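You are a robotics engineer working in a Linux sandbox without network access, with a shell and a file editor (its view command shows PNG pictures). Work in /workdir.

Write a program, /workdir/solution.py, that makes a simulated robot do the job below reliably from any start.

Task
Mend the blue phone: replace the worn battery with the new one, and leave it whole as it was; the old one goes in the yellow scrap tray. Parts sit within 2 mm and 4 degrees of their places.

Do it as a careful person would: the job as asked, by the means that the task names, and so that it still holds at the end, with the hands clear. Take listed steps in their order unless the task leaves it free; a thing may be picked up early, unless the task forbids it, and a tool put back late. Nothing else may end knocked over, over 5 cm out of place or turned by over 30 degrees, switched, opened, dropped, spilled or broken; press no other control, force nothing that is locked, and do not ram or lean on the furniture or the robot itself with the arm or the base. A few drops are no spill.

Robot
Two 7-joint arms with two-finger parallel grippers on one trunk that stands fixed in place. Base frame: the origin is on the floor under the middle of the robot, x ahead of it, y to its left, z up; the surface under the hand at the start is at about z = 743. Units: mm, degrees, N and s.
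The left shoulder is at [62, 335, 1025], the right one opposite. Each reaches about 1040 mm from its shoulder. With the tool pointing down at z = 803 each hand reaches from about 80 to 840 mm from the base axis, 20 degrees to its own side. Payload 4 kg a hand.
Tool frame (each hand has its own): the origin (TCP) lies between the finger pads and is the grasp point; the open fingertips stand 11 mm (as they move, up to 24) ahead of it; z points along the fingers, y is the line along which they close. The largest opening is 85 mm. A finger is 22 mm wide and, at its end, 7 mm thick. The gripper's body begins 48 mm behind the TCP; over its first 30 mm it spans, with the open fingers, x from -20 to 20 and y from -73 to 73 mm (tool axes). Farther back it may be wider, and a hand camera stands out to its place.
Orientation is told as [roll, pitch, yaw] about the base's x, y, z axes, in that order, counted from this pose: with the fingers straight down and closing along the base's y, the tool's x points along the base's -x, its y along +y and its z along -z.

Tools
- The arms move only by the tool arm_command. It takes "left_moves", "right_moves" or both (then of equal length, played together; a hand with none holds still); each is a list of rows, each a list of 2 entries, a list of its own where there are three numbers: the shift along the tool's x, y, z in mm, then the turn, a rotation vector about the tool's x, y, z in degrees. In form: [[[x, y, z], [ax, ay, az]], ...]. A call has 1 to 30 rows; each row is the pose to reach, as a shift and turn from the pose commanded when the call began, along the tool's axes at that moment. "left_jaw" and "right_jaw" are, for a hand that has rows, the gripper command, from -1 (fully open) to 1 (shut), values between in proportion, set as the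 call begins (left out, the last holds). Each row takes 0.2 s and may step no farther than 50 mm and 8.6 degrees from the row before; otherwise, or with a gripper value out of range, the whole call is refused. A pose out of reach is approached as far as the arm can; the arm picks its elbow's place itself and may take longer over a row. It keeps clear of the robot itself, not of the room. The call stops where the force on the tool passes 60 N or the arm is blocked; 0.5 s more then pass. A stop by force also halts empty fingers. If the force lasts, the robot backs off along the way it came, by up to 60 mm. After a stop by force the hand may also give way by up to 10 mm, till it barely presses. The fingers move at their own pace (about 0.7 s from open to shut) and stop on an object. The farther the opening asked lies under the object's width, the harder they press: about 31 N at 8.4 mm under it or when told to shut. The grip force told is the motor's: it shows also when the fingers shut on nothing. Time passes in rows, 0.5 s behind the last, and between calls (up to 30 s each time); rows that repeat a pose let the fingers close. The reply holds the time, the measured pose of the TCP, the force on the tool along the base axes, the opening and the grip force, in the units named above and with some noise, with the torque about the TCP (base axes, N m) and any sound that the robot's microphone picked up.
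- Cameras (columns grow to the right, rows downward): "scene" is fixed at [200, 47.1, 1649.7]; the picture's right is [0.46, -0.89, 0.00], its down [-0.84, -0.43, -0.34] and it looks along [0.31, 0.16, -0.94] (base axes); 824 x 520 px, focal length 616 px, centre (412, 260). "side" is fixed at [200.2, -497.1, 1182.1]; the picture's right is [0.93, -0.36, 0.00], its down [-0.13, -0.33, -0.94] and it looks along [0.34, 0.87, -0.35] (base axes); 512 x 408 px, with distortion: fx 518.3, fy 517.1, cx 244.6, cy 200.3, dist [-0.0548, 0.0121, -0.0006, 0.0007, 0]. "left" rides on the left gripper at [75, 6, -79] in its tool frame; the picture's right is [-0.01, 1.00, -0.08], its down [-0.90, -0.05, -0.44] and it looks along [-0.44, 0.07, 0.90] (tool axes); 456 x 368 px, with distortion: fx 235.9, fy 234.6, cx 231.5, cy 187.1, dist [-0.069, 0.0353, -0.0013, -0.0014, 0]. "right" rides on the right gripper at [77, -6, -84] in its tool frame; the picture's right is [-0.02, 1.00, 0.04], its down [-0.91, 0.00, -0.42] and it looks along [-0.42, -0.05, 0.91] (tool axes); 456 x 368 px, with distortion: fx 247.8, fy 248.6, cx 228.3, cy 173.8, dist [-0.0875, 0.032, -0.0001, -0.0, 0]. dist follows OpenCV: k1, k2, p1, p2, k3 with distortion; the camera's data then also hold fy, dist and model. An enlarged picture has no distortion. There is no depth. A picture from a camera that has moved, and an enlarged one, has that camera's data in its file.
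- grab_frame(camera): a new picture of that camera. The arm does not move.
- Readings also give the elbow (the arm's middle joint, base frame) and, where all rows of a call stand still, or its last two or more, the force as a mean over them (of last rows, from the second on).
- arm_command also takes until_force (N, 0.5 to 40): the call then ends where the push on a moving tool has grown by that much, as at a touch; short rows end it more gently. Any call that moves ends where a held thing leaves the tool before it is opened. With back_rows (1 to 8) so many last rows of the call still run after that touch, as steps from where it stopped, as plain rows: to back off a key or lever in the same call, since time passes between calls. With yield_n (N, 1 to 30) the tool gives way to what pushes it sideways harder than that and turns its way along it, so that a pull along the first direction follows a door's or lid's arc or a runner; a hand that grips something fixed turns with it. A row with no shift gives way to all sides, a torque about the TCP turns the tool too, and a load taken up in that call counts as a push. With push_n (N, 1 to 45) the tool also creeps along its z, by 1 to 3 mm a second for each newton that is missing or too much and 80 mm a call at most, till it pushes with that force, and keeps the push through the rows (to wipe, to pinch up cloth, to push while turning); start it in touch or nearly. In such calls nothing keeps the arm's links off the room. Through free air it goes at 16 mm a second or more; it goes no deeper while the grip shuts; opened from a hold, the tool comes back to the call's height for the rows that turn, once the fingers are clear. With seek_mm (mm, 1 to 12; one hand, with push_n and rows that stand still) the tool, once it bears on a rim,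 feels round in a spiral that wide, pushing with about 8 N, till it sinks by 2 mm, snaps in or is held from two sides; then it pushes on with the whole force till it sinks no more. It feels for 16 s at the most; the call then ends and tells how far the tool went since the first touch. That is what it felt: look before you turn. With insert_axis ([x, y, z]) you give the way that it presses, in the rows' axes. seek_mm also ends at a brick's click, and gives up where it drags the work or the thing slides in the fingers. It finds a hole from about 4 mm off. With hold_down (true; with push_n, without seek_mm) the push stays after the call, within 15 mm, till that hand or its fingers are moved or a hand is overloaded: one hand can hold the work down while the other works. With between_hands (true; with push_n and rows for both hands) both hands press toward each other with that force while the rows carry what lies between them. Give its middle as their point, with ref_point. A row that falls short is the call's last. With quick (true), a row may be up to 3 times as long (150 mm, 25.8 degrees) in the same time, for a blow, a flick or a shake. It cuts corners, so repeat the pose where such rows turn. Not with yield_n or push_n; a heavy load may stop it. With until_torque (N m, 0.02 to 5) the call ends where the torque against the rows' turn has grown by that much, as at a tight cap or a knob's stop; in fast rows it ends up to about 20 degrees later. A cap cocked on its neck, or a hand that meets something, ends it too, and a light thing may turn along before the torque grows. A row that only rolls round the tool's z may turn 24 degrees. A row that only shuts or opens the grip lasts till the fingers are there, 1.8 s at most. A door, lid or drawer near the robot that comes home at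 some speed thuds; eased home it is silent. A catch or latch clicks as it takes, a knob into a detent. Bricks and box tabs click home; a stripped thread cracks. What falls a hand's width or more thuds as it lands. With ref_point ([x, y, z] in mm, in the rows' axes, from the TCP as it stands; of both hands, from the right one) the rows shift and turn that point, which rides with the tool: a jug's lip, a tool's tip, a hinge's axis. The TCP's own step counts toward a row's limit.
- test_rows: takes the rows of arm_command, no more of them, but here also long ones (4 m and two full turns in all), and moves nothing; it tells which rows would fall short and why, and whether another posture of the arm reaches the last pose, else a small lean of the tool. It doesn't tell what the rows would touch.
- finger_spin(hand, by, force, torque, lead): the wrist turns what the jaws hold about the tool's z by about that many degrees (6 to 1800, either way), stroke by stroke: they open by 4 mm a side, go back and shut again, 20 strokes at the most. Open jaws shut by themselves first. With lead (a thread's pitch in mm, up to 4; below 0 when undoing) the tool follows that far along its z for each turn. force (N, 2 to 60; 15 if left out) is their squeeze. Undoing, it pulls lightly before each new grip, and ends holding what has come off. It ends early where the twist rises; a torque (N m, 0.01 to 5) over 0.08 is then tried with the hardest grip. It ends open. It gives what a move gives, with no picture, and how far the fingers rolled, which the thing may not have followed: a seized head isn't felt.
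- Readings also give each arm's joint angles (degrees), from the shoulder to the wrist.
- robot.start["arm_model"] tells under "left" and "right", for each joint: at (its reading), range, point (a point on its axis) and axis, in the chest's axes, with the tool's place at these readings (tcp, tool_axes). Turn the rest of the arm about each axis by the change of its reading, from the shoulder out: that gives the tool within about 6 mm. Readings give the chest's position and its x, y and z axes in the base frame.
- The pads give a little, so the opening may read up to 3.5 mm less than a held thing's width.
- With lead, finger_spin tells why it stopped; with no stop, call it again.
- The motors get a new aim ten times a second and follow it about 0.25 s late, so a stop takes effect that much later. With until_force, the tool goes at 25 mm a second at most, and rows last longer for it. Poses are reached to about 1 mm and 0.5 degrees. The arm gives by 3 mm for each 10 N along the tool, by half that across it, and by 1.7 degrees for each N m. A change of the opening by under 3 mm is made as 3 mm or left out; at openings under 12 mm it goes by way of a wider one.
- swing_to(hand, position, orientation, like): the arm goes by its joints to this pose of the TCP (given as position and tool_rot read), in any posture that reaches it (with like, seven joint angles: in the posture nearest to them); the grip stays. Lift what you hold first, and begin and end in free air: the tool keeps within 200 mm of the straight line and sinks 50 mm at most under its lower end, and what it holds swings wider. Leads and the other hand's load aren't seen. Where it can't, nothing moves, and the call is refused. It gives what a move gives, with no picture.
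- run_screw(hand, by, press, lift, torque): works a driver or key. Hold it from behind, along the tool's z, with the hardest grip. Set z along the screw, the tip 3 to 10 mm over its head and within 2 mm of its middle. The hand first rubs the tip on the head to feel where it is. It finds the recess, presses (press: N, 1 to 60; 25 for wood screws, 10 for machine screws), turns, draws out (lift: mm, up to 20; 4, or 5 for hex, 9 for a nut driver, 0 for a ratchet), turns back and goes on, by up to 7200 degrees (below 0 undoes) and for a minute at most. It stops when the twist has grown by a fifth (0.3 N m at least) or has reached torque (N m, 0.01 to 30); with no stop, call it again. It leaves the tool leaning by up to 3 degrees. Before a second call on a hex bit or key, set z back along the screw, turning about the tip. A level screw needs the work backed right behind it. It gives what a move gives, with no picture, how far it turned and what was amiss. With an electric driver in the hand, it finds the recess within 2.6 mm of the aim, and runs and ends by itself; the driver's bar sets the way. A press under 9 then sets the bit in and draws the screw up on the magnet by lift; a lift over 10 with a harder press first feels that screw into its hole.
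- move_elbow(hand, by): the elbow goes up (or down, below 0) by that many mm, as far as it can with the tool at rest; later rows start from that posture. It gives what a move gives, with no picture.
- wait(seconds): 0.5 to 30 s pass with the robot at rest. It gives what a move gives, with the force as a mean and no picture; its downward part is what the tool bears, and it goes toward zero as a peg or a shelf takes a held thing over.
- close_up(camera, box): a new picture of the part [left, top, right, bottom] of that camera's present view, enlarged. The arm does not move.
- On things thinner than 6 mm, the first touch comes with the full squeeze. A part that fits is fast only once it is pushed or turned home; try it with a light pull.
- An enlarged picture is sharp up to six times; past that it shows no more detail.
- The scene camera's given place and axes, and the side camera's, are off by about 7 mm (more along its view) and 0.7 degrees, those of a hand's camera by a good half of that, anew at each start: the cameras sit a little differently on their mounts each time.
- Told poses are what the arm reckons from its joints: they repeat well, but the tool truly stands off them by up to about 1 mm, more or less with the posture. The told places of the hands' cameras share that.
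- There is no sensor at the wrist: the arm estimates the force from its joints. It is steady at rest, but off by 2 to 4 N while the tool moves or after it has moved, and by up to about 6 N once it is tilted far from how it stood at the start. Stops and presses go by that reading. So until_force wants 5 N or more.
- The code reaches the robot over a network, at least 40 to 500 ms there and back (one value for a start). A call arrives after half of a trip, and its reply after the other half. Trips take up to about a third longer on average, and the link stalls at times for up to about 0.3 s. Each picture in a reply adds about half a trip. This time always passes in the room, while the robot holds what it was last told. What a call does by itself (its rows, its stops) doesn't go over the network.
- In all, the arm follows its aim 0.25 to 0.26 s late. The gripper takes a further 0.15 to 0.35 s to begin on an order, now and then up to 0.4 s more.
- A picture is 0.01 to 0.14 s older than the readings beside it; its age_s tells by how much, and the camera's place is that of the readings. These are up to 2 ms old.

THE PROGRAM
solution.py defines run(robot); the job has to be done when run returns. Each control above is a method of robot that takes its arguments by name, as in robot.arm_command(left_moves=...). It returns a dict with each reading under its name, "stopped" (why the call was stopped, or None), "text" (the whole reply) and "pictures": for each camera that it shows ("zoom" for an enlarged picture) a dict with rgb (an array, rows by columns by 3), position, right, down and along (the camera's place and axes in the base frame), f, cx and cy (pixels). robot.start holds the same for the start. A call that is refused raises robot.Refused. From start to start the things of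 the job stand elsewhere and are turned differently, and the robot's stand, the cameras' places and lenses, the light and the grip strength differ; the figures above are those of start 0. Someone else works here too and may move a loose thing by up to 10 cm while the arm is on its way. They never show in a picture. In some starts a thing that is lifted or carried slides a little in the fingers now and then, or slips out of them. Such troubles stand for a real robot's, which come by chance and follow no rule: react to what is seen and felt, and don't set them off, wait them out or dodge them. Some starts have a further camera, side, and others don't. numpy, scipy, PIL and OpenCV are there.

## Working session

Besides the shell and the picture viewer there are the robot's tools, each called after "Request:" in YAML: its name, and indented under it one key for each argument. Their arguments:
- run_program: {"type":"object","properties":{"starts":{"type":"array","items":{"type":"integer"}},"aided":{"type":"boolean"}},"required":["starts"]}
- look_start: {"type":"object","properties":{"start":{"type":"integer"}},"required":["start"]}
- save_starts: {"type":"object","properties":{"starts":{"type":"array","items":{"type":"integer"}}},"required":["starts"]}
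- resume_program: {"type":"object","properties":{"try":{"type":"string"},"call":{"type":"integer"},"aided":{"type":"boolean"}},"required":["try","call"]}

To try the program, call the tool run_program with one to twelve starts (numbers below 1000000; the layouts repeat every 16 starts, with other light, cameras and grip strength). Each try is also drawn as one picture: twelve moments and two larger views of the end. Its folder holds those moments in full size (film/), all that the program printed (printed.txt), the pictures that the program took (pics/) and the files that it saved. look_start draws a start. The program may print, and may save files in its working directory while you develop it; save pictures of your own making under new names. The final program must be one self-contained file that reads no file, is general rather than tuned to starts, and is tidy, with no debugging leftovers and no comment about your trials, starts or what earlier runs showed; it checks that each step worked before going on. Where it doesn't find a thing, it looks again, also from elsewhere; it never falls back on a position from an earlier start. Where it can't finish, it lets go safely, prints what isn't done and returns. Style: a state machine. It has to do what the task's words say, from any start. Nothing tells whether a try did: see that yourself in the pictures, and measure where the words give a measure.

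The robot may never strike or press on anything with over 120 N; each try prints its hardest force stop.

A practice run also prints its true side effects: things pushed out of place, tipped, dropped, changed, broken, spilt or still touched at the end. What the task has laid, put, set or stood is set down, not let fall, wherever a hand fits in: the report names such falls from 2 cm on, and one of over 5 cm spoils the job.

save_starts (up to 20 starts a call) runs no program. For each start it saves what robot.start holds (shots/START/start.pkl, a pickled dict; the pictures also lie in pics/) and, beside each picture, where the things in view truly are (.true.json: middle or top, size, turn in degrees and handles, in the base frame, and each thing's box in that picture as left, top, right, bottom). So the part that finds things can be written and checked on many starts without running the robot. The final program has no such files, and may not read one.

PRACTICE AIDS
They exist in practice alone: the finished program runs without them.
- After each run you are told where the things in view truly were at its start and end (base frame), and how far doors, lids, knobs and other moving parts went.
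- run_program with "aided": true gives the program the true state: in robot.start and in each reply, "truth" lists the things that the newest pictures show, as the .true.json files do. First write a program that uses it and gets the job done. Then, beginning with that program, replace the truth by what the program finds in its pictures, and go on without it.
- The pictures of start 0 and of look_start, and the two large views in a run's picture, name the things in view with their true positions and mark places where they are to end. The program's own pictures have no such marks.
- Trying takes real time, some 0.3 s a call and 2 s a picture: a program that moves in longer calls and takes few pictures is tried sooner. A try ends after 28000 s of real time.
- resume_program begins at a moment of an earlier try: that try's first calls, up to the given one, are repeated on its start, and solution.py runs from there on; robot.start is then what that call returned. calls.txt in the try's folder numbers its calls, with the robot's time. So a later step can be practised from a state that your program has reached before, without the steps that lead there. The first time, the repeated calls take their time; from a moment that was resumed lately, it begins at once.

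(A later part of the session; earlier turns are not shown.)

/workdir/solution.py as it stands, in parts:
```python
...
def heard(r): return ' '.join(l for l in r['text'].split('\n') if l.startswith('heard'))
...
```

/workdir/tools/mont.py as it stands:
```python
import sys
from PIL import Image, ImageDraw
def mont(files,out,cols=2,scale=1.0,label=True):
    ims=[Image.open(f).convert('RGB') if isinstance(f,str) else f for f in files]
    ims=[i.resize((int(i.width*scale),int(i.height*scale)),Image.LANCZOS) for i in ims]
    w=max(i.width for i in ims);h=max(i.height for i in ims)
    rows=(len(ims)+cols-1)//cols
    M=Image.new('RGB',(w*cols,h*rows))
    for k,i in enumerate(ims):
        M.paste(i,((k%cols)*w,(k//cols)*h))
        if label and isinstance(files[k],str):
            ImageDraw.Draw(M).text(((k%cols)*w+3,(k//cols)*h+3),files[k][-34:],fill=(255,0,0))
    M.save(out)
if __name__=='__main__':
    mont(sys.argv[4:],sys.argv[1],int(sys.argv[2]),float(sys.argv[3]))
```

Request:
resume_program:
  try: "016_start5"
  call: 27
  aided: true

```text
start 5: the program ran to its end; ended at 134 s after 57 calls; force stops 0; side effects: none; picture: runs/021_start5/film.png
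truly, at the start (base frame, mm): new battery middle [617.0, 18.0, 749.0], turned -94.0 degrees; phone chassis middle [558.0, 120.0, 762.0], turned -91.0 degrees; blue back cover middle [558.0, 120.0, 766.0], turned -91.0 degrees; scrap top [463.0, -33.0, 737.0], turned -82.0 degrees; blue parts board middle [488.0, 311.0, 736.0], turned -112.0 degrees; yellow scrap tray middle [463.0, -33.0, 745.0], turned -82.0 degrees; small display middle [541.0, 546.0, 748.0], turned -121.0 degrees; small battery board middle [612.0, -12.0, 740.0], turned -103.0 degrees; blue cleaning caddy middle [516.0, -371.0, 752.0], turned -78.0 degrees; clear screen lens middle [487.0, 579.0, 748.0], turned -121.0 degrees; white keymat middle [432.0, 612.0, 749.0], turned -121.0 degrees; red front cover middle [551.0, 631.0, 744.0], turned -121.0 degrees; leaflet middle [815.0, 104.0, 860.0], turned -96.0 degrees; wide parts board middle [526.0, 644.0, 739.0], turned -121.0 degrees; silver arrow pad middle [469.0, 680.0, 749.0], turned -121.0 degrees; green main board middle [589.0, 694.0, 747.0], turned -121.0 degrees
truly, at the end (base frame, mm): new battery middle [617.0, 18.0, 749.0], turned -94.0 degrees; phone chassis middle [557.0, 120.0, 762.0], turned -91.0 degrees; amber flex link middle [547.0, 120.0, 765.0], turned -91.0 degrees; black inner frame middle [557.0, 120.0, 765.0], turned -91.0 degrees; blue back cover middle [488.0, 356.0, 744.0], turned -91.0 degrees; worn battery middle [547.0, 120.0, 764.0], turned -91.0 degrees; scrap top [463.0, -33.0, 737.0], turned -82.0 degrees; small battery board middle [612.0, -12.0, 740.0], turned -103.0 degrees; yellow scrap tray middle [463.0, -33.0, 745.0], turned -82.0 degrees; blue parts board middle [488.0, 311.0, 736.0], turned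 -112.0 degrees; leaflet middle [815.0, 104.0, 860.0], turned -96.0 degrees; blue cleaning caddy middle [516.0, -371.0, 752.0], turned -78.0 degrees; small display middle [541.0, 546.0, 748.0], turned -121.0 degrees
(0, 0) [ 0.6  -0.19 24.64] [1.09 0.52 2.1 ]  [([557.0, 120.0, 766.0], -91.0, 0)]
(1.4, 0) [ 1.3  -0.18 24.44] [ 1.41 -0.28  5.8 ]  [([558.0, 120.0, 766.0], -91.0, 0)]
(2.1, 0) [ 1.4  -0.08 24.54] [-0.48 -1.41  3.8 ]  [([558.0, 120.0, 766.0], -91.0, 0)]
(3, 0) [ 1.5   0.13 24.74] [-2.71  0.35  3.5 ]  [([558.0, 120.0, 766.0], -91.0, 0)]
(-1.4, 0) [-1.4  -0.02 24.64] [-0.79 -0.81  5.  ]  [([555.0, 120.0, 766.0], -91.0, 0)]
(-2.1, 0) [-2.4  -0.24 24.94] [-0.2 -0.1  1.5]  [([554.0, 120.0, 766.0], -91.0, 0)]
(-3, 0) [-2.8   0.05 24.74] [ 2.53 -1.56  3.6 ]  [([554.0, 120.0, 766.0], -91.0, 0)]
(0, 1.4) [ 0.6   0.11 24.74] [ 2.53 -1.86  1.6 ]  [([557.0, 121.0, 766.0], -91.0, 0)]
(0, 2.1) [ 1.09  0.62 24.64] [ 2.06 -3.16  0.5 ]  [([557.0, 121.0, 766.0], -91.0, 1)]
(0, 3) [ 0.35  3.01 24.74] [-0.08 -1.2   3.8 ]  [([557.0, 123.0, 766.0], -91.0, 0)]
(0, -1.4) [ 0.81 -0.39 24.24] [0.3  0.21 2.6 ]  [([557.0, 120.0, 766.0], -91.0, 0)]
(0, -2.1) [ 0.04 -2.3  24.94] [-0.8  -0.21  3.4 ]  [([557.0, 118.0, 766.0], -91.0, 0)]
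(0, -3) [ 0.16 -3.3  24.84] [2.38 0.94 3.6 ]  [([557.0, 117.0, 766.0], -91.0, 0)]
in [ 0.7  -0.09 24.44] [ 2.81 -0.35  3.6 ]  [([557.0, 120.0, 766.0], -91.0, 0)]
open [-0.19 -0.4  23.14] [ 0.74 -2.29 -0.5 ]  [([557.0, 120.0, 766.0], -91.0, 0)]
0 [-0.69 -0.31 36.64] [ 1.19  0.52 -0.8 ]  [([557.0, 120.0, 766.0], -91.0, 0)]
-2 [-0.29 -0.41 36.44] [0.69 0.71 3.5 ]  [([557.0, 120.0, 766.0], -91.0, 0)]
-4 [-0.09 -0.3  36.44] [-0.53  1.59  7.3 ]  [([558.0, 120.0, 766.0], -91.0, 0)]
-6 [ 0.1  -0.2  36.34] [-1.94  2.27 10.9 ]  [([558.0, 120.0, 766.0], -91.0, 0)]
-8 [ 0.1  -0.2  36.24] [-3.05  2.85 14.5 ]  [([558.0, 120.0, 766.0], -91.0, 0)]
-10 [ 0.21 -0.3  36.14] [-4.36  3.22 18.1 ]  [([558.0, 120.0, 766.0], -91.0, 0)]
-13 [ 0.21 -0.3  36.04] [-5.37  3.81 21.6 ]  [([558.0, 120.0, 766.0], -91.0, 0)]
-16 [ 0.11 -0.4  35.64] [-6.78  4.68 26.7 ]  [([558.0, 120.0, 766.0], -91.0, 0)]
-19 [-0.49 -0.31 34.74] [-8.38  4.35 29.2 ] heard: snap [([557.0, 120.0, 765.0], -91.0, 0)]
up [ 0.   -0.2  56.24] [ 0.85 -2.89  0.7 ]  [([557.0, 120.0, 765.0], -91.0, 0)]
```

Request:
resume_program:
  try: "016_start5"
  call: 11
  aided: true

```text
start 5: the program ran to its end; ended at 66 s after 34 calls; force stops 0; side effects: none; picture: runs/022_start5/film.png
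truly, at the start (base frame, mm): new battery middle [617.0, 18.0, 749.0], turned -94.0 degrees; phone chassis middle [558.0, 120.0, 762.0], turned -91.0 degrees; blue back cover middle [558.0, 120.0, 766.0], turned -91.0 degrees; scrap top [463.0, -33.0, 737.0], turned -82.0 degrees; blue parts board middle [488.0, 311.0, 736.0], turned -112.0 degrees; yellow scrap tray middle [463.0, -33.0, 745.0], turned -82.0 degrees; small display middle [541.0, 546.0, 748.0], turned -121.0 degrees; small battery board middle [612.0, -12.0, 740.0], turned -103.0 degrees; blue cleaning caddy middle [516.0, -371.0, 752.0], turned -78.0 degrees; clear screen lens middle [487.0, 579.0, 748.0], turned -121.0 degrees; white keymat middle [432.0, 612.0, 749.0], turned -121.0 degrees; red front cover middle [551.0, 631.0, 744.0], turned -121.0 degrees; leaflet middle [815.0, 104.0, 860.0], turned -96.0 degrees; wide parts board middle [526.0, 644.0, 739.0], turned -121.0 degrees; silver arrow pad middle [469.0, 680.0, 749.0], turned -121.0 degrees; green main board middle [589.0, 694.0, 747.0], turned -121.0 degrees
truly, at the end (base frame, mm): new battery middle [617.0, 18.0, 749.0], turned -94.0 degrees; phone chassis middle [558.0, 120.0, 762.0], turned -91.0 degrees; black inner frame middle [558.0, 119.0, 765.0], turned -91.0 degrees; blue back cover middle [558.0, 120.0, 766.0], turned -91.0 degrees; scrap top [463.0, -33.0, 737.0], turned -82.0 degrees; small battery board middle [612.0, -12.0, 740.0], turned -103.0 degrees; yellow scrap tray middle [463.0, -33.0, 745.0], turned -82.0 degrees; blue parts board middle [488.0, 311.0, 736.0], turned -112.0 degrees; leaflet middle [815.0, 104.0, 860.0], turned -96.0 degrees; blue cleaning caddy middle [516.0, -371.0, 752.0], turned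 -78.0 degrees; small display middle [541.0, 546.0, 748.0], turned -121.0 degrees
(0, 0) [-0.09 -0.5  27.74] [ 1.93 -1.67  3.1 ]  [([558.0, 120.0, 767.0], -91.0, 0)]
(1.4, 0) [ 0.91 -0.38 31.64] [-1.76 -2.33 11.  ]  [([558.0, 120.0, 771.0], -91.0, 1)]
(2.1, 0) [ 2.01 -0.37 32.54] [-0.3  -0.21 11.  ]  [([560.0, 120.0, 772.0], -91.0, 1)]
(3, 0) [ 3.5  -0.24 32.74] [ 0.3  -0.19 10.3 ]  [([561.0, 120.0, 772.0], -91.0, 1)]
(-1.4, 0) [-0.69 -0.41 27.54] [3.   0.15 4.5 ]  [([557.0, 120.0, 767.0], -91.0, 0)]
(-2.1, 0) [-0.59 -0.31 27.64] [ 4.01 -0.63  1.7 ] heard: snap [([557.0, 120.0, 767.0], -91.0, 0)]
in [ 0.01 -0.4  27.64] [-1.28 -1.32  3.3 ]  [([558.0, 120.0, 767.0], -91.0, 0)]
open [-0.2  -0.2  26.34] [ 1.1  -0.08 -0.2 ]  [([558.0, 120.0, 767.0], -91.0, 0)]
0 [ 0.   -0.2  38.24] [-0.1 -0.1  4.6]  [([558.0, 120.0, 767.0], -91.0, 0)]
-2 [ 0.01 -0.3  38.14] [-1.31  0.28  8.5 ]  [([558.0, 120.0, 767.0], -91.0, 0)]
-4 [ 0.01 -0.3  38.04] [-2.41  0.76 12.  ]  [([558.0, 120.0, 767.0], -91.0, 0)]
-6 [ 0.01 -0.3  37.94] [-3.63  1.44 15.5 ]  [([558.0, 120.0, 767.0], -91.0, 0)]
-8 [ 0.01 -0.4  37.84] [-4.13  1.83 17.3 ]  [([558.0, 120.0, 767.0], -91.0, 0)]
-10 [ 0.01 -0.4  37.74] [-5.24  2.21 21.1 ]  [([558.0, 120.0, 767.0], -91.0, 0)]
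-13 [-0.1  -0.2  37.74] [-6.75  2.98 26.2 ]  [([558.0, 120.0, 767.0], -91.0, 0)]
-16 [-0.5  -0.11 36.64] [-8.28  4.66 31.9 ] heard: snap [([558.0, 120.0, 766.0], -91.0, 0)]
up [-0.1   0.2  56.54] [-0.99 -0.52  0.3 ]  [([558.0, 120.0, 766.0], -91.0, 0)]
```

```bash
cd /workdir && cat > tools/lay.py <<'EOF'
import json,glob,numpy as np,pickle
def things(s):
    d={}
    for f in sorted(glob.glob(f'/workdir/shots/{s}/pics/*.true.json')):
        for t in json.load(open(f))['things']: d[t['name']]=t
    return d
if __name__=='__main__':
  for s in range(16):
    d=things(s); out=f'{s:2d}'
    for n in ('phone chassis','new battery','yellow scrap tray','blue parts board'):
        t=d.get(n) or next((v for k,v in d.items() if n.endswith('parts board') and k.endswith('parts board') and v['size'][2]<8),None)
        if t is None: out+=' | '+' '*30; continue
        c=t['centre']; out+=f" | {c[0]:4.0f} {c[1]:4.0f} y{(t['yaw']+90+180)%360-180:4.0f} L{np.hypot(c[0]-62,c[1]-335):4.0f} R{np.hypot(c[0]-62,c[1]+335):4.0f}"
    print(out)
EOF
python3 tools/lay.py; python3 tools/mont.py v/a.png 4 0.55 shots/{0..15}/pics/000_scene.png
```

```text
 0 |  539  270 y  10 L 481 R 770 |  437  132 y 159 L 426 R 599 |  616  161 y   4 L 581 R 744 |  556  450 y -23 L 507 R 928
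 1 |  595  164 y   2 L 560 R 730 |  435   90 y   7 L 446 R 565 |  637    5 y  -8 L 663 R 668 |  562  360 y   1 L 501 R 856
 2 |  570  108 y   0 L 556 R 674 |  465  -47 y-159 L 555 R 495 |  621  -27 y  12 L 666 R 638 |  545  346 y  34 L 483 R 835
 3 |  657   61 y   8 L 655 R 715 |  540  -77 y-160 L 631 R 543 |  730  -50 y  24 L 771 R 726 |  608  288 y  20 L 548 R 828
 4 |  573    4 y  -6 L 609 R 613 |  575 -181 y 177 L 728 R 536 |  441 -118 y-176 L 591 R 437 |  582  226 y  26 L 531 R 765
 5 |  558  120 y  -1 L 541 R 673 |  617   18 y  -4 L 639 R 658 |  463  -33 y   8 L 544 R 502 |  488  311 y -22 L 427 R 774
 6 |  579  258 y  11 L 523 R 787 |  478  132 y -29 L 463 R 625 |  652   98 y  -3 L 636 R 732 |  567  463 y -35 L 521 R 944
 7 |  654   99 y   4 L 637 R 734 |  512  -20 y-146 L 573 R 549 |  700  -29 y  24 L 735 R 708 |  642  326 y  64 L 580 R 879
 8 |  697   68 y  12 L 689 R 752 |  786  -45 y -30 L 818 R 780 |  601 -116 y  44 L 703 R 582 |  619  241 y 150 L 565 R 801
 9 |  694  198 y  10 L 647 R 827 |  606    5 y-141 L 636 R 642 |                                |  603  376 y -29 L 543 R 893
10 |  689   27 y  -5 L 699 R 724 |  519    7 y 159 L 563 R 571 |  709 -118 y   6 L 790 R 682 |  672  253 y  -6 L 615 R 847
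11 |  713 -130 y  -8 L 800 R 683 |  723 -322 y 171 L 932 R 661 |  587 -270 y 161 L 801 R 529 |  724   87 y  24 L 707 R 785
12 |  578  -65 y  -5 L 653 R 582 |  451 -148 y  28 L 620 R 432 |  604 -232 y   3 L 784 R 552 |  589  132 y -50 L 565 R 704
13 |  638   53 y   1 L 641 R 694 |  525  -65 y-152 L 612 R 536 |  661 -100 y   2 L 740 R 643 |  604  258 y -24 L 547 R 803
14 |  698  283 y  12 L 638 R 887 |  547  208 y-177 L 501 R 728 |                                |  626  511 y -22 L 591 R1017
15 |  627  175 y   3 L 587 R 761 |  659   88 y  51 L 646 R 732 |  479  131 y  -4 L 464 R 625 |  553  335 y  17 L 491 R 831
```

View /workdir/v/a.png

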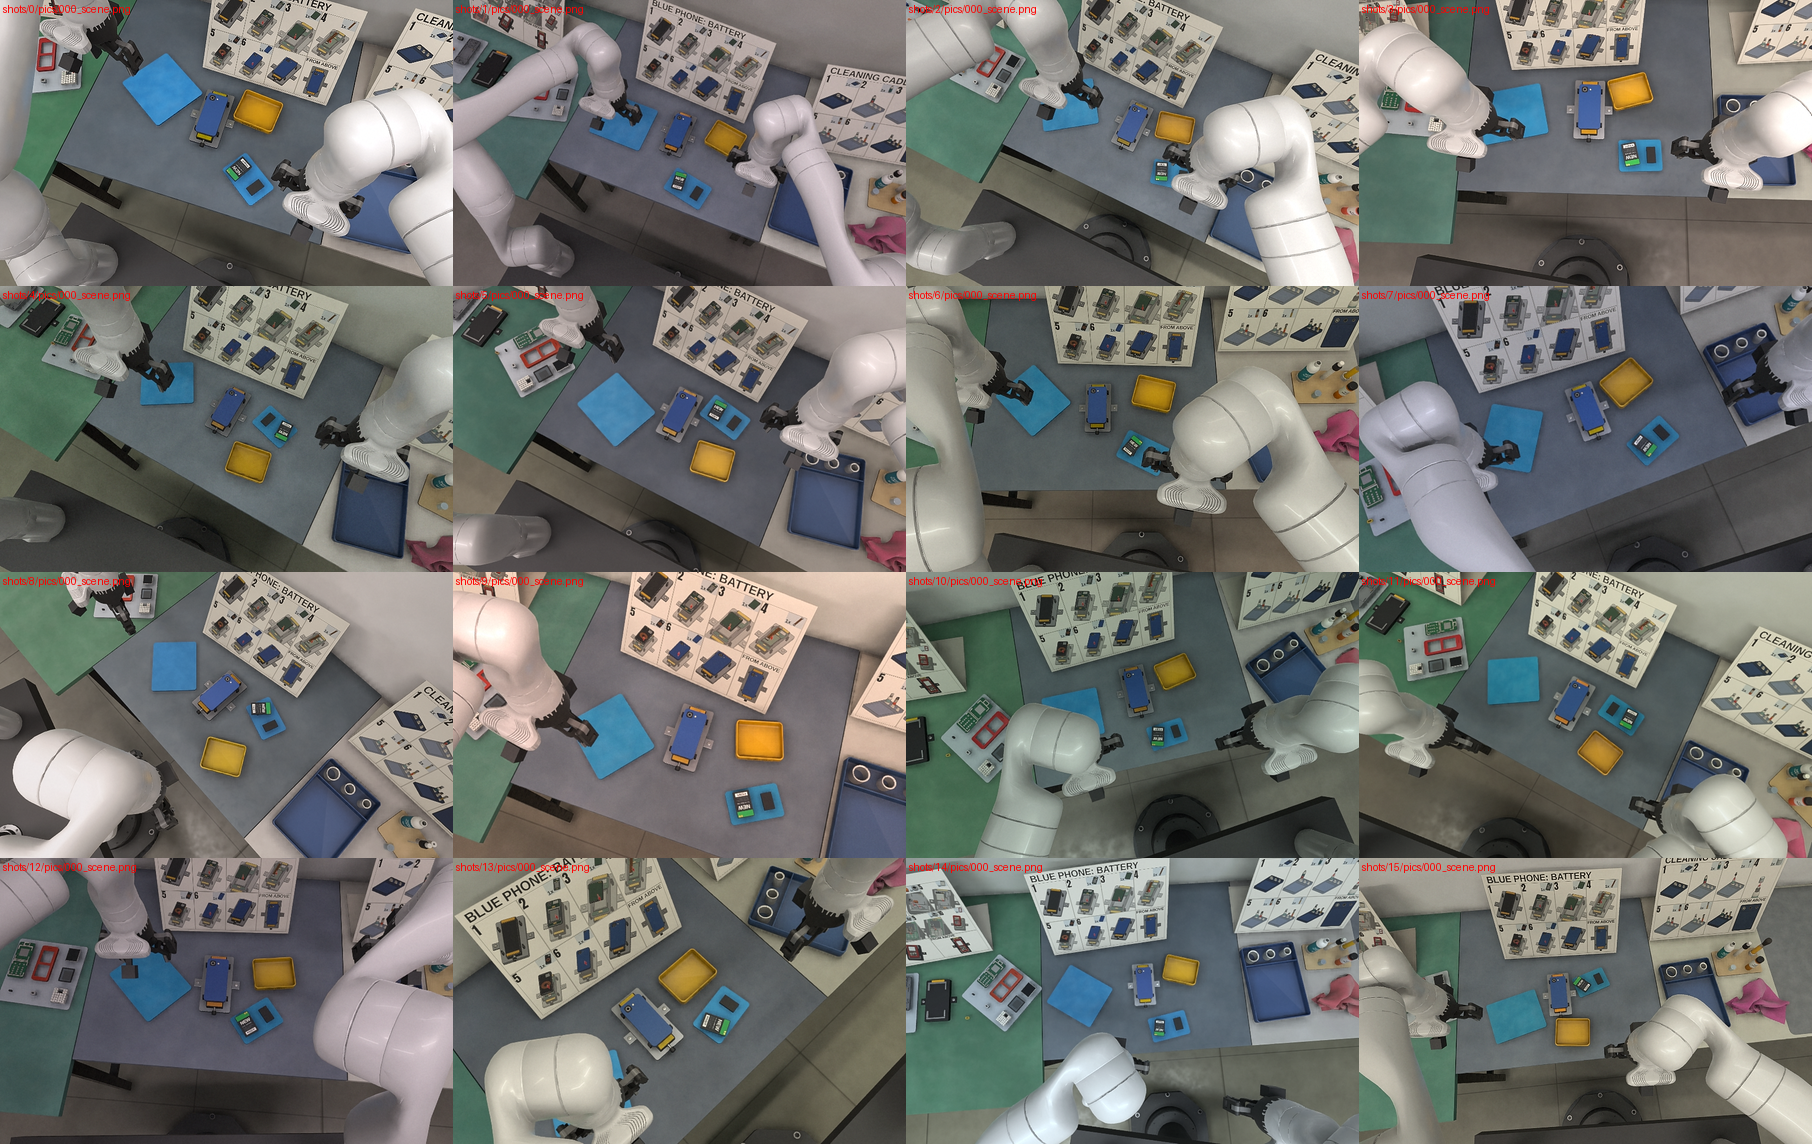

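```bash
cd /workdir && mkdir -p src && cat runs/019_start5/pics/146_zoom.json; echo; cat runs/019_start5/pics/145_left.json; echo; cat > src/a_base.py <<'EOF'
"""Replaces the worn battery of the blue phone, as a state machine."""
import cv2
import numpy as np
from scipy import ndimage
from scipy.optimize import least_squares
from scipy.spatial.transform import Rotation


class Trouble(Exception):
    """A step did not work."""


class Lost(Trouble):
    """The part that was held has left the fingers."""


# ---------------------------------------------------------------- poses (4 x 4 matrices, mm and degrees)

def shift(x=0.0, y=0.0, z=0.0):
    pose = np.eye(4)
    pose[:3, 3] = x, y, z
    return pose


def turn(x=0.0, y=0.0, z=0.0):
    pose = np.eye(4)
    pose[:3, :3] = Rotation.from_rotvec([x, y, z], degrees=True).as_matrix()
    return pose


def flat(x, y, z, yaw):
    return shift(x, y, z) @ turn(z=yaw)


def inverse(pose):
    return np.linalg.inv(pose)


def apply(pose, points):
    return np.asarray(points, float) @ pose[:3, :3].T + pose[:3, 3]


def rotation_vector(pose):
    return Rotation.from_matrix(pose[:3, :3]).as_rotvec(degrees=True)


def yaw_of(pose):
    return float(np.degrees(np.arctan2(pose[1, 0], pose[0, 0])))


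def tilt_of(pose):
    return float(np.degrees(np.arccos(np.clip(pose[2, 2], -1, 1))))


def wrap(angle):
    return (angle + 180) % 360 - 180


def raised(pose, by):
    return shift(z=by) @ pose


def swung(pose, pivot, rotation):
    """The pose after a rotation that is told in the frame of the pivot."""
    return pivot @ rotation @ inverse(pivot) @ pose


EOF
cat > src/b_hand.py <<'EOF'
# ---------------------------------------------------------------- one arm

FINGERS_DOWN = np.diag([-1.0, 1.0, -1.0])
WRIST_LENGTH = 310.0
ARM_REACH = 708.0


def tip_length(opening):
    """How far the fingertips stand ahead of the TCP; they swing forward on their links as they close."""
    return np.sqrt(57.5 ** 2 - (opening / 2 - 5.5) ** 2) - 33.0


def tool_at(spot, opening, lean=0.0):
    """Tool pose with the fingertips down to the spot, closing along its y, the camera towards its +x.

    With lean the wrist tips back towards the spot's -x, which leaves the pads parallel to its sides.
    """
    corner = 9.0 * abs(np.sin(np.radians(lean)))
    return spot @ shift(z=corner) @ turn(y=-lean) @ turn(x=180) @ shift(z=-tip_length(opening))


class Hand:
    """Moves one arm, and keeps its commanded pose, its readings and what was heard."""

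    def __init__(self, robot, side):
        self.robot, self.side = robot, side
        self.outward = 1 if side == "left" else -1
        self.shoulder = np.array(robot.start["chest position"]) + [62.0, 335.0 * self.outward, 0.0]
        self.sounds = []
        self.held_width = None
        self.read(robot.start)
        self.aim = self.pose

    def read(self, reply):
        self.reply = reply
        self.pose = shift(*reply[self.side + "_position"])
        angles = reply[self.side + "_tool_rot"]
        self.pose[:3, :3] = Rotation.from_euler("xyz", angles, degrees=True).as_matrix() @ FINGERS_DOWN
        self.force = np.array(reply[self.side + "_ft_force"], float)
        self.opening = float(reply[self.side + "_width"])
        self.last_joint = reply[self.side + "_joint angles"][-1]
        for line in reply.get("text", "").splitlines():
            if line.startswith("heard"):
                self.sounds += [word.strip() for word in line.split(":", 1)[1].split(",")]

    def check_hold(self):
        if self.held_width and abs(self.opening - self.held_width) > 4.5:
            self.held_width = None
            raise Lost("the part is not between the fingers")

    def reaches(self, pose, margin=0.0):
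        wrist = apply(pose, [0, 0, -WRIST_LENGTH])
        return 250 < np.linalg.norm(wrist - self.shoulder) < ARM_REACH - margin

    def play(self, poses, opening=None, **options):
        """Runs through the poses; tells whether the call ran to its end."""
        steps = [inverse(self.aim) @ pose for pose in poses]
        order = {self.side + "_moves": [[s[:3, 3].tolist(), rotation_vector(s).tolist()] for s in steps]}
        if opening is not None:
            order[self.side + "_jaw"] = float(np.clip(1 - opening / 42.5, -1, 1))
        self.read(self.robot.arm_command(**order, **options))
        self.aim = self.pose if self.reply["stopped"] else poses[-1]
        self.check_hold()
        return not self.reply["stopped"]

    def line(self, goal, step, spin=None):
        """Poses on the straight way to the goal; spin is the turn about the vertical, if not the shortest."""
        spin = 0.0 if spin is None else spin
        rest = rotation_vector(inverse(turn(z=spin) @ self.aim) @ goal)
        way = goal[:3, 3] - self.aim[:3, 3]
        count = int(np.ceil(max(np.linalg.norm(way) / step, (np.linalg.norm(rest) + abs(spin)) / 8, 1e-6)))
        poses = []
        for share in np.arange(1, count + 1) / count:
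            pose = turn(z=spin * share) @ self.aim @ turn(*(rest * share))
            pose[:3, 3] = self.aim[:3, 3] + way * share
            poses.append(pose)
        return poses

    def move(self, goal, step=30.0, opening=None, spin=None):
        poses = self.line(goal, step, spin) + [goal]
        for first in range(0, len(poses), 20):
            if not self.play(poses[first:first + 20], opening):
                raise Trouble("the arm was stopped: %s" % self.reply["stopped"])

    def falls_short(self, poses):
        picked = poses[len(poses) - 1::-4][::-1]
        steps = [inverse(self.aim) @ pose for pose in picked]
        rows = [[s[:3, 3].tolist(), rotation_vector(s).tolist()] for s in steps]
        return "would fall short" in self.robot.test_rows(**{self.side + "_moves": rows})["text"]

    def travel(self, goal, opening=None):
        """Goes through free air, turning whichever way round the wrist allows."""
        across = self.aim[:2, 1], goal[:2, 1]
        spin = wrap(np.degrees(np.arctan2(*across[1][::-1]) - np.arctan2(*across[0][::-1])))
        for way_round in (spin, spin - np.copysign(360, spin)):
            if not self.falls_short(self.line(goal, 30.0, way_round)):
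                return self.move(goal, opening=opening, spin=way_round)
        self.move(raised(self.aim, 100), opening=opening)
        self.swing(raised(goal, 100))
        self.move(goal)

    def swing(self, goal, **options):
        angles = Rotation.from_matrix(goal[:3, :3] @ FINGERS_DOWN).as_euler("xyz", degrees=True)
        self.read(self.robot.swing_to(hand=self.side, position=goal[:3, 3].tolist(),
                                      orientation=angles.tolist(), **options))
        self.aim = self.pose
        self.check_hold()

    def open(self, opening):
        self.held_width = None
        self.play([self.aim] * 4, opening)

    def grip(self, width):
        """Shuts the fingers and checks that a thing of that width is between them."""
        self.held_width = width
        self.play([self.aim] * 5, max(0.0, width - 20))

    def lag(self):
        """How far the tool is held up above its commanded pose."""
        return self.pose[2, 3] - self.aim[2, 3]

    def touch_down(self, expected, early=3.0, late=6.0):
        """Lowers the tool until it bears lightly on something, about where that is expected."""
        self.move(raised(expected, early + 2), step=10)
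        for height in np.arange(early - 3, -late - 3, -2.5):
            self.move(raised(expected, height), step=2)
            if self.lag() > 1.4:
                return True
        return False


EOF
cat > src/dev_collect.py <<'EOF'
import pickle
np.set_printoptions(precision=1,suppress=True,linewidth=170)
def run(robot):
    shots=[]; truth={}
    def upd(r):
        for t in r.get('truth',[]): truth[t['name']]=t
    def TP(n):
        t=truth[n]; return flat(t['centre'][0],t['centre'][1],t['foot_top_z'][1],t['yaw']+90)
    upd(robot.start)
    hands=[Hand(robot,s) for s in ('left','right')]
    try:
        for h in hands: h.swing(tool_at(flat(340,h.outward*470,h.pose[2,3]-11,0),85),like=[0,20,0,90,0,70,0])
        r=robot.grab_frame(camera='scene'); upd(r); shots.append(('scene',r['pictures']['scene'],dict(truth),None))
        s=truth['phone chassis']['size'][1]/125
        P=TP('blue back cover')
        h=hands[0] if hands[0].reaches(tool_at(P,0)) else hands[1]
        def look(tag,pose=None,half=None):
            if pose is None:
                r=robot.grab_frame(camera=h.side); pic=r['pictures'][h.side]
                c=np.eye(4); c[:3,:3]=np.array([pic['right'],pic['down'],pic['along']]).T; c[:3,3]=pic['position']; look.m=inverse(h.pose)@c; look.p=pic
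            else:
                v=apply(inverse(h.pose@look.m)@pose,[[a*half[0],b*half[1],0] for a in(-1,1) for b in(-1,1)]); p=look.p
                uv=v[:,:2]/v[:,2:]*p['f']+[p['cx'],p['cy']]
                box=np.r_[np.maximum(uv.min(0),0),np.minimum(uv.max(0),[456,368])]
                r=robot.close_up(camera=h.side,box=box.tolist()); pic=r['pictures']['zoom']
            upd(r); shots.append((tag,pic,dict(truth),h.pose))
        def Z(n): upd(h.reply); return truth[n]['centre'][2] if n in truth else None
        h.travel(tool_at(P@shift(0,0,190),85),85); look('high')
        for a in (-60,60): h.travel(tool_at(P@flat(0,0,50,a),85)); look('cal',P,(80,45))
        h.travel(tool_at(P@shift(0,0,15),85)); look('cover seat',P,(75,40))
        h.move(tool_at(P@shift(0,0,15),0),opening=0); h.touch_down(tool_at(P,0)); z=h.pose[2,3]-tip_length(0)
        print('s',s,'top',round(z-P[2,3],1),'grip',h.reply[h.side+'_finger_force'],h.side,h.reply[h.side+'_joint angles']); P[2,3]=z
        zc=Z('phone chassis')
        def lever(piv,angles,name):
            base=h.aim; out=[]
            for a in angles:
                if 'pop' in h.sounds: break
                h.move(swung(base,piv,turn(x=a))); out.append(round(h.reply[h.side+'_wrist_torque'][0],1))
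            print(name,'lever',out,h.sounds,'g',h.reply[h.side+'_finger_force'],end=' ')
        B=next(TP(k) for k,v in truth.items() if k.endswith('parts board') and v['size'][2]<8)
        B=flat(*B[:3,3],(yaw_of(B)+45)%90-45)
        if h.side=='right': B=P@shift(-130,150,-37)
        def park(name,y,thick,inhand,half):
            part=h.aim@inverse(inhand); h.move(raised(h.aim,P[2,3]+10+thick-part[2,3]),step=6)
            print('lift',h.sounds,'chassis',Z('phone chassis')-zc); h.sounds.clear()
            look(name+' held',h.pose@inverse(inhand),half)
            if Z('phone chassis')-zc>5: raise Trouble('whole phone')
            goal=B@shift(0,y,thick)@inhand; over=goal.copy(); over[2,3]=h.aim[2,3]
            h.travel(over); h.touch_down(goal); h.open(h.opening+8); h.move(raised(over,30)); look(name+' parked',B@shift(0,y,thick),(half[0]+30,half[1]+30))
        W=59.4*s
        g=tool_at(P@shift(z=-11.1*s)@turn(x=6),W)
        h.move(raised(g,35),opening=W+14); h.move(g,step=8); h.sounds.clear(); h.grip(W)
        lever(P@shift(0,-W/2,-12.6*s),(1,2,3,4,5,6),'cover')
        h.open(W+14); g=tool_at(P@shift(z=-5.5*s),W); h.move(g); h.grip(W); park('cover',52*s,9*s,inverse(P)@g,(75,40))
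        W=55*s; F=P@shift(z=-1.8*s); g=tool_at(P@shift(z=-9.1*s),W)
        h.travel(raised(g,50),W+12); h.move(raised(g,20)); look('frame seat',F,(75,40)); h.move(raised(g,3),step=8); h.grip(W); h.open(h.opening+3)
        h.touch_down(tool_at(P@shift(z=-9.1*s),W+3),0,3); h.grip(W); lever(P@shift(0,-W/2-2,-9.1*s),(1,2,3,4,5,6),'frame'); h.move(raised(g,5)); park('frame',-20*s,7.2*s,inverse(F)@g,(75,40))
        W=14*s; K=P@shift(-10.5*s,0,-3.4*s); gx=-43*s-12.5; g=tool_at(P@shift(gx,0,-7.6*s),W)
        h.travel(raised(g,50),W+7); h.move(raised(g,15)); look('link seat',K,(58,32)); h.touch_down(g,0,3); h.grip(W)
        lever(P@shift(gx,-W/2-7,-7.6*s),(2,4,6,8,10,12),'link'); h.move(raised(g,6)); park('link',-70*s,4.2*s,inverse(K)@g,(55,20))
        W=40*s; K=P@shift(-10.5*s,0,-4.15*s); g=tool_at(K@shift(z=-4*s),W)
        h.travel(raised(g,50),W+7); h.move(raised(g,15)); look('worn seat',K,(45,32)); h.move(g,step=5); h.grip(W); h.move(raised(g,22),step=5); print('worn',h.sounds,'chassis',Z('phone chassis')-zc)
        look('worn held',raised(K,22),(45,32))
        h.move(g,step=5); h.open(W+7); h.move(raised(g,60))
        N=TP('new battery')
        lean=next(l for l in (0,5,-5,10,-10,15,-15,20,-20,25,-25,30,-30) if h.reaches(tool_at(N,W,l),8))
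        g=tool_at(N@shift(z=-4*s),W,lean)
        h.travel(raised(g,85),W+20); look('new wide'); h.move(raised(g,15)); look('new',N,(50,40)); print('lean',lean,h.reply[h.side+'_joint angles'])
        N=TP('new battery'); g=tool_at(N@shift(z=-4*s),W,lean); h.move(raised(g,15))
        h.move(g,step=5); h.grip(W); h.move(raised(g,30),step=6); look('new held',raised(N,30),(45,32))
        h.move(g,step=6); h.open(W+10); h.move(raised(g,85))
        h.travel(tool_at(P@shift(0,60,190),85),85); look('high end')
    except Trouble as e: print('TROUBLE',e,h.reply['stopped'],h.sounds); look('trouble')
    finally: pickle.dump(shots,open('shots.pkl','wb'))
EOF
cat src/a_base.py src/b_hand.py src/dev_collect.py > solution.py
```

```text
{"position": [627.8, 122.4, 889.8], "right": [-0.0285, -0.9986, 0.0428], "down": [-0.8788, 0.0455, 0.475], "along": [-0.4764, -0.0239, -0.879], "f": 503.7, "cx": 228.5, "cy": 121.8, "age_s": 0.02}
{"position": [627.9, 122.4, 889.9], "right": [-0.0286, -0.9986, 0.0429], "down": [-0.8789, 0.0455, 0.4749], "along": [-0.4763, -0.024, -0.879], "f": 237.4, "cx": 238.9, "cy": 187.5, "fy": 237.5, "dist": [-0.0167, 0.0101, 0.0005, -0.001, 0], "model": "radial", "age_s": 0.037}
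```

Request:
run_program:
  starts: [2,11]
  aided: true

```text
start 2: the program ran to its end; ended at 87 s after 55 calls; force stops 0; side effects: bs frame is still touched; bs inner is still touched; picture: runs/023_start2/film.png
truly, at the start (base frame, mm): new battery middle [465.0, -47.0, 752.0], turned 111.0 degrees; phone chassis middle [570.0, 108.0, 765.0], turned -90.0 degrees; blue back cover middle [570.0, 108.0, 768.0], turned -90.0 degrees; scrap top [621.0, -27.0, 740.0], turned -78.0 degrees; small battery board middle [471.0, -84.0, 743.0], turned -77.0 degrees; blue parts board middle [545.0, 346.0, 739.0], turned -56.0 degrees; yellow scrap tray middle [621.0, -27.0, 748.0], turned -78.0 degrees; leaflet middle [806.0, 185.0, 871.0], turned -92.0 degrees; blue cleaning caddy middle [471.0, -368.0, 755.0], turned -90.0 degrees
truly, at the end (base frame, mm): new battery middle [465.0, -47.0, 752.0], turned 111.0 degrees; phone chassis middle [570.0, 109.0, 786.0], turned -90.0 degrees; black inner frame middle [570.0, 108.0, 788.0], turned -90.0 degrees; blue back cover middle [517.0, 388.0, 746.0], turned -56.0 degrees; scrap top [621.0, -27.0, 740.0], turned -78.0 degrees; yellow scrap tray middle [621.0, -27.0, 748.0], turned -78.0 degrees; small battery board middle [471.0, -84.0, 743.0], turned -77.0 degrees; leaflet middle [806.0, 185.0, 871.0], turned -92.0 degrees; blue parts board middle [545.0, 346.0, 739.0], turned -56.0 degrees; blue cleaning caddy middle [471.0, -368.0, 755.0], turned -90.0 degrees; white spray bottle middle [661.0, -529.0, 792.0], turned -90.0 degrees
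s 1.0 top -0.8 grip 60.4 left [17.5, 48.9, -10.6, 81.0, 10.1, 51.0, -30.9]
cover lever [-0.3, -0.0] ['pop'] g 71.3 lift ['pop'] chassis 0.0
frame lever [0.1, -2.2, 0.1] ['pop'] g 68.8 lift ['pop', 'snap', 'pop'] chassis 20.0
TROUBLE whole phone None []

start 11: the program crashed; ended at 165 s after 105 calls; force stops 0; side effects: none; picture: runs/023_start11/film.png
truly, at the start (base frame, mm): new battery middle [723.0, -322.0, 753.0], turned 81.0 degrees; phone chassis middle [713.0, -130.0, 766.0], turned -98.0 degrees; blue back cover middle [713.0, -130.0, 770.0], turned -98.0 degrees; scrap top [587.0, -270.0, 740.0], turned 71.0 degrees; blue parts board middle [724.0, 87.0, 740.0], turned -66.0 degrees; yellow scrap tray middle [587.0, -270.0, 749.0], turned 71.0 degrees; blue cleaning caddy middle [586.0, -602.0, 756.0], turned -98.0 degrees; small display middle [716.0, 294.0, 751.0], turned -147.0 degrees; clear screen lens middle [680.0, 350.0, 751.0], turned -147.0 degrees; small battery board middle [730.0, -295.0, 743.0], turned 75.0 degrees
truly, at the end (base frame, mm): new battery middle [723.0, -322.0, 753.0], turned 81.0 degrees; phone chassis middle [713.0, -130.0, 766.0], turned -98.0 degrees; amber flex link middle [595.0, -35.0, 739.0], turned -98.0 degrees; black inner frame middle [602.0, 17.0, 743.0], turned -99.0 degrees; blue back cover middle [613.0, 90.0, 746.0], turned -98.0 degrees; worn battery middle [703.0, -129.0, 768.0], turned -98.0 degrees; scrap top [587.0, -270.0, 740.0], turned 71.0 degrees; small battery board middle [730.0, -294.0, 743.0], turned 75.0 degrees; yellow scrap tray middle [587.0, -270.0, 749.0], turned 71.0 degrees; leaflet middle [966.0, -118.0, 871.0], turned -99.0 degrees; blue cleaning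 caddy middle [586.0, -602.0, 756.0], turned -98.0 degrees; white keymat middle [644.0, 406.0, 753.0], turned -147.0 degrees; clear screen lens middle [680.0, 350.0, 751.0], turned -147.0 degrees; silver arrow pad middle [706.0, 450.0, 753.0], turned -147.0 degrees
s 1.032 top -0.4 grip 86.8 right [18.5, 65.2, 5.2, 41.9, -4.9, 73.1, -22.8]
cover lever [-0.1, 0.2] ['pop', 'pop'] g 97.2 lift ['pop', 'pop', 'snap'] chassis 0.0
frame lever [] ['pop'] g 94.3 lift ['pop'] chassis 0.0
link lever [-0.3, -0.1] ['pop'] g 95.0 lift ['pop'] chassis 0.0
worn [] chassis 0.0
lean 0 [-9.3, 65.5, -28.9, 50.0, 28.2, 69.9, 157.2]
Traceback (most recent call last):
  File "solution.py", line 270, in run
    h.travel(tool_at(P@shift(0,60,190),85),85); look('high end')
    ~~~~~~~~^^^^^^^^^^^^^^^^^^^^^^^^^^^^^^^^^^
  File "solution.py", line 166, in travel
    self.swing(raised(goal, 100))
    ~~~~~~~~~~^^^^^^^^^^^^^^^^^^^
  File "solution.py", line 171, in swing
    self.read(self.robot.swing_to(hand=self.side, position=goal[:3, 3].tolist(),
              ~~~~~~~~~~~~~~~~~~~^^^^^^^^^^^^^^^^^^^^^^^^^^^^^^^^^^^^^^^^^^^^^^^
Refused: it found no way there; nothing moved
```

```bash
cd /workdir && python3 - <<'EOF'
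s=open('src/dev_collect.py').read()
s=s.replace("""            print(name,'lever'""","""            h.move(swung(h.aim,piv,turn(x=2.5*angles[0])))
            print(name,'lever'""")
s=s.replace("h.move(raised(g,5)); park('frame'","h.move(raised(h.aim,8)); h.move(raised(g,8)); park('frame'")
s=s.replace("h.move(raised(g,6)); park('link'","h.move(raised(h.aim,8)); h.move(raised(g,8)); park('link'")
s=s.replace("P@shift(0,60,190)","P@shift(-20,0,190)")
s=s.replace("look('frame seat',F,(75,40));","look('frame seat',F,(75,40)); print('fz',Z('black inner frame') and Z('black inner frame')-zc,end=' ');")
open('src/dev_collect.py','w').write(s)
EOF
cat src/a_base.py src/b_hand.py src/dev_collect.py > solution.py
```

```text
(no output)
```

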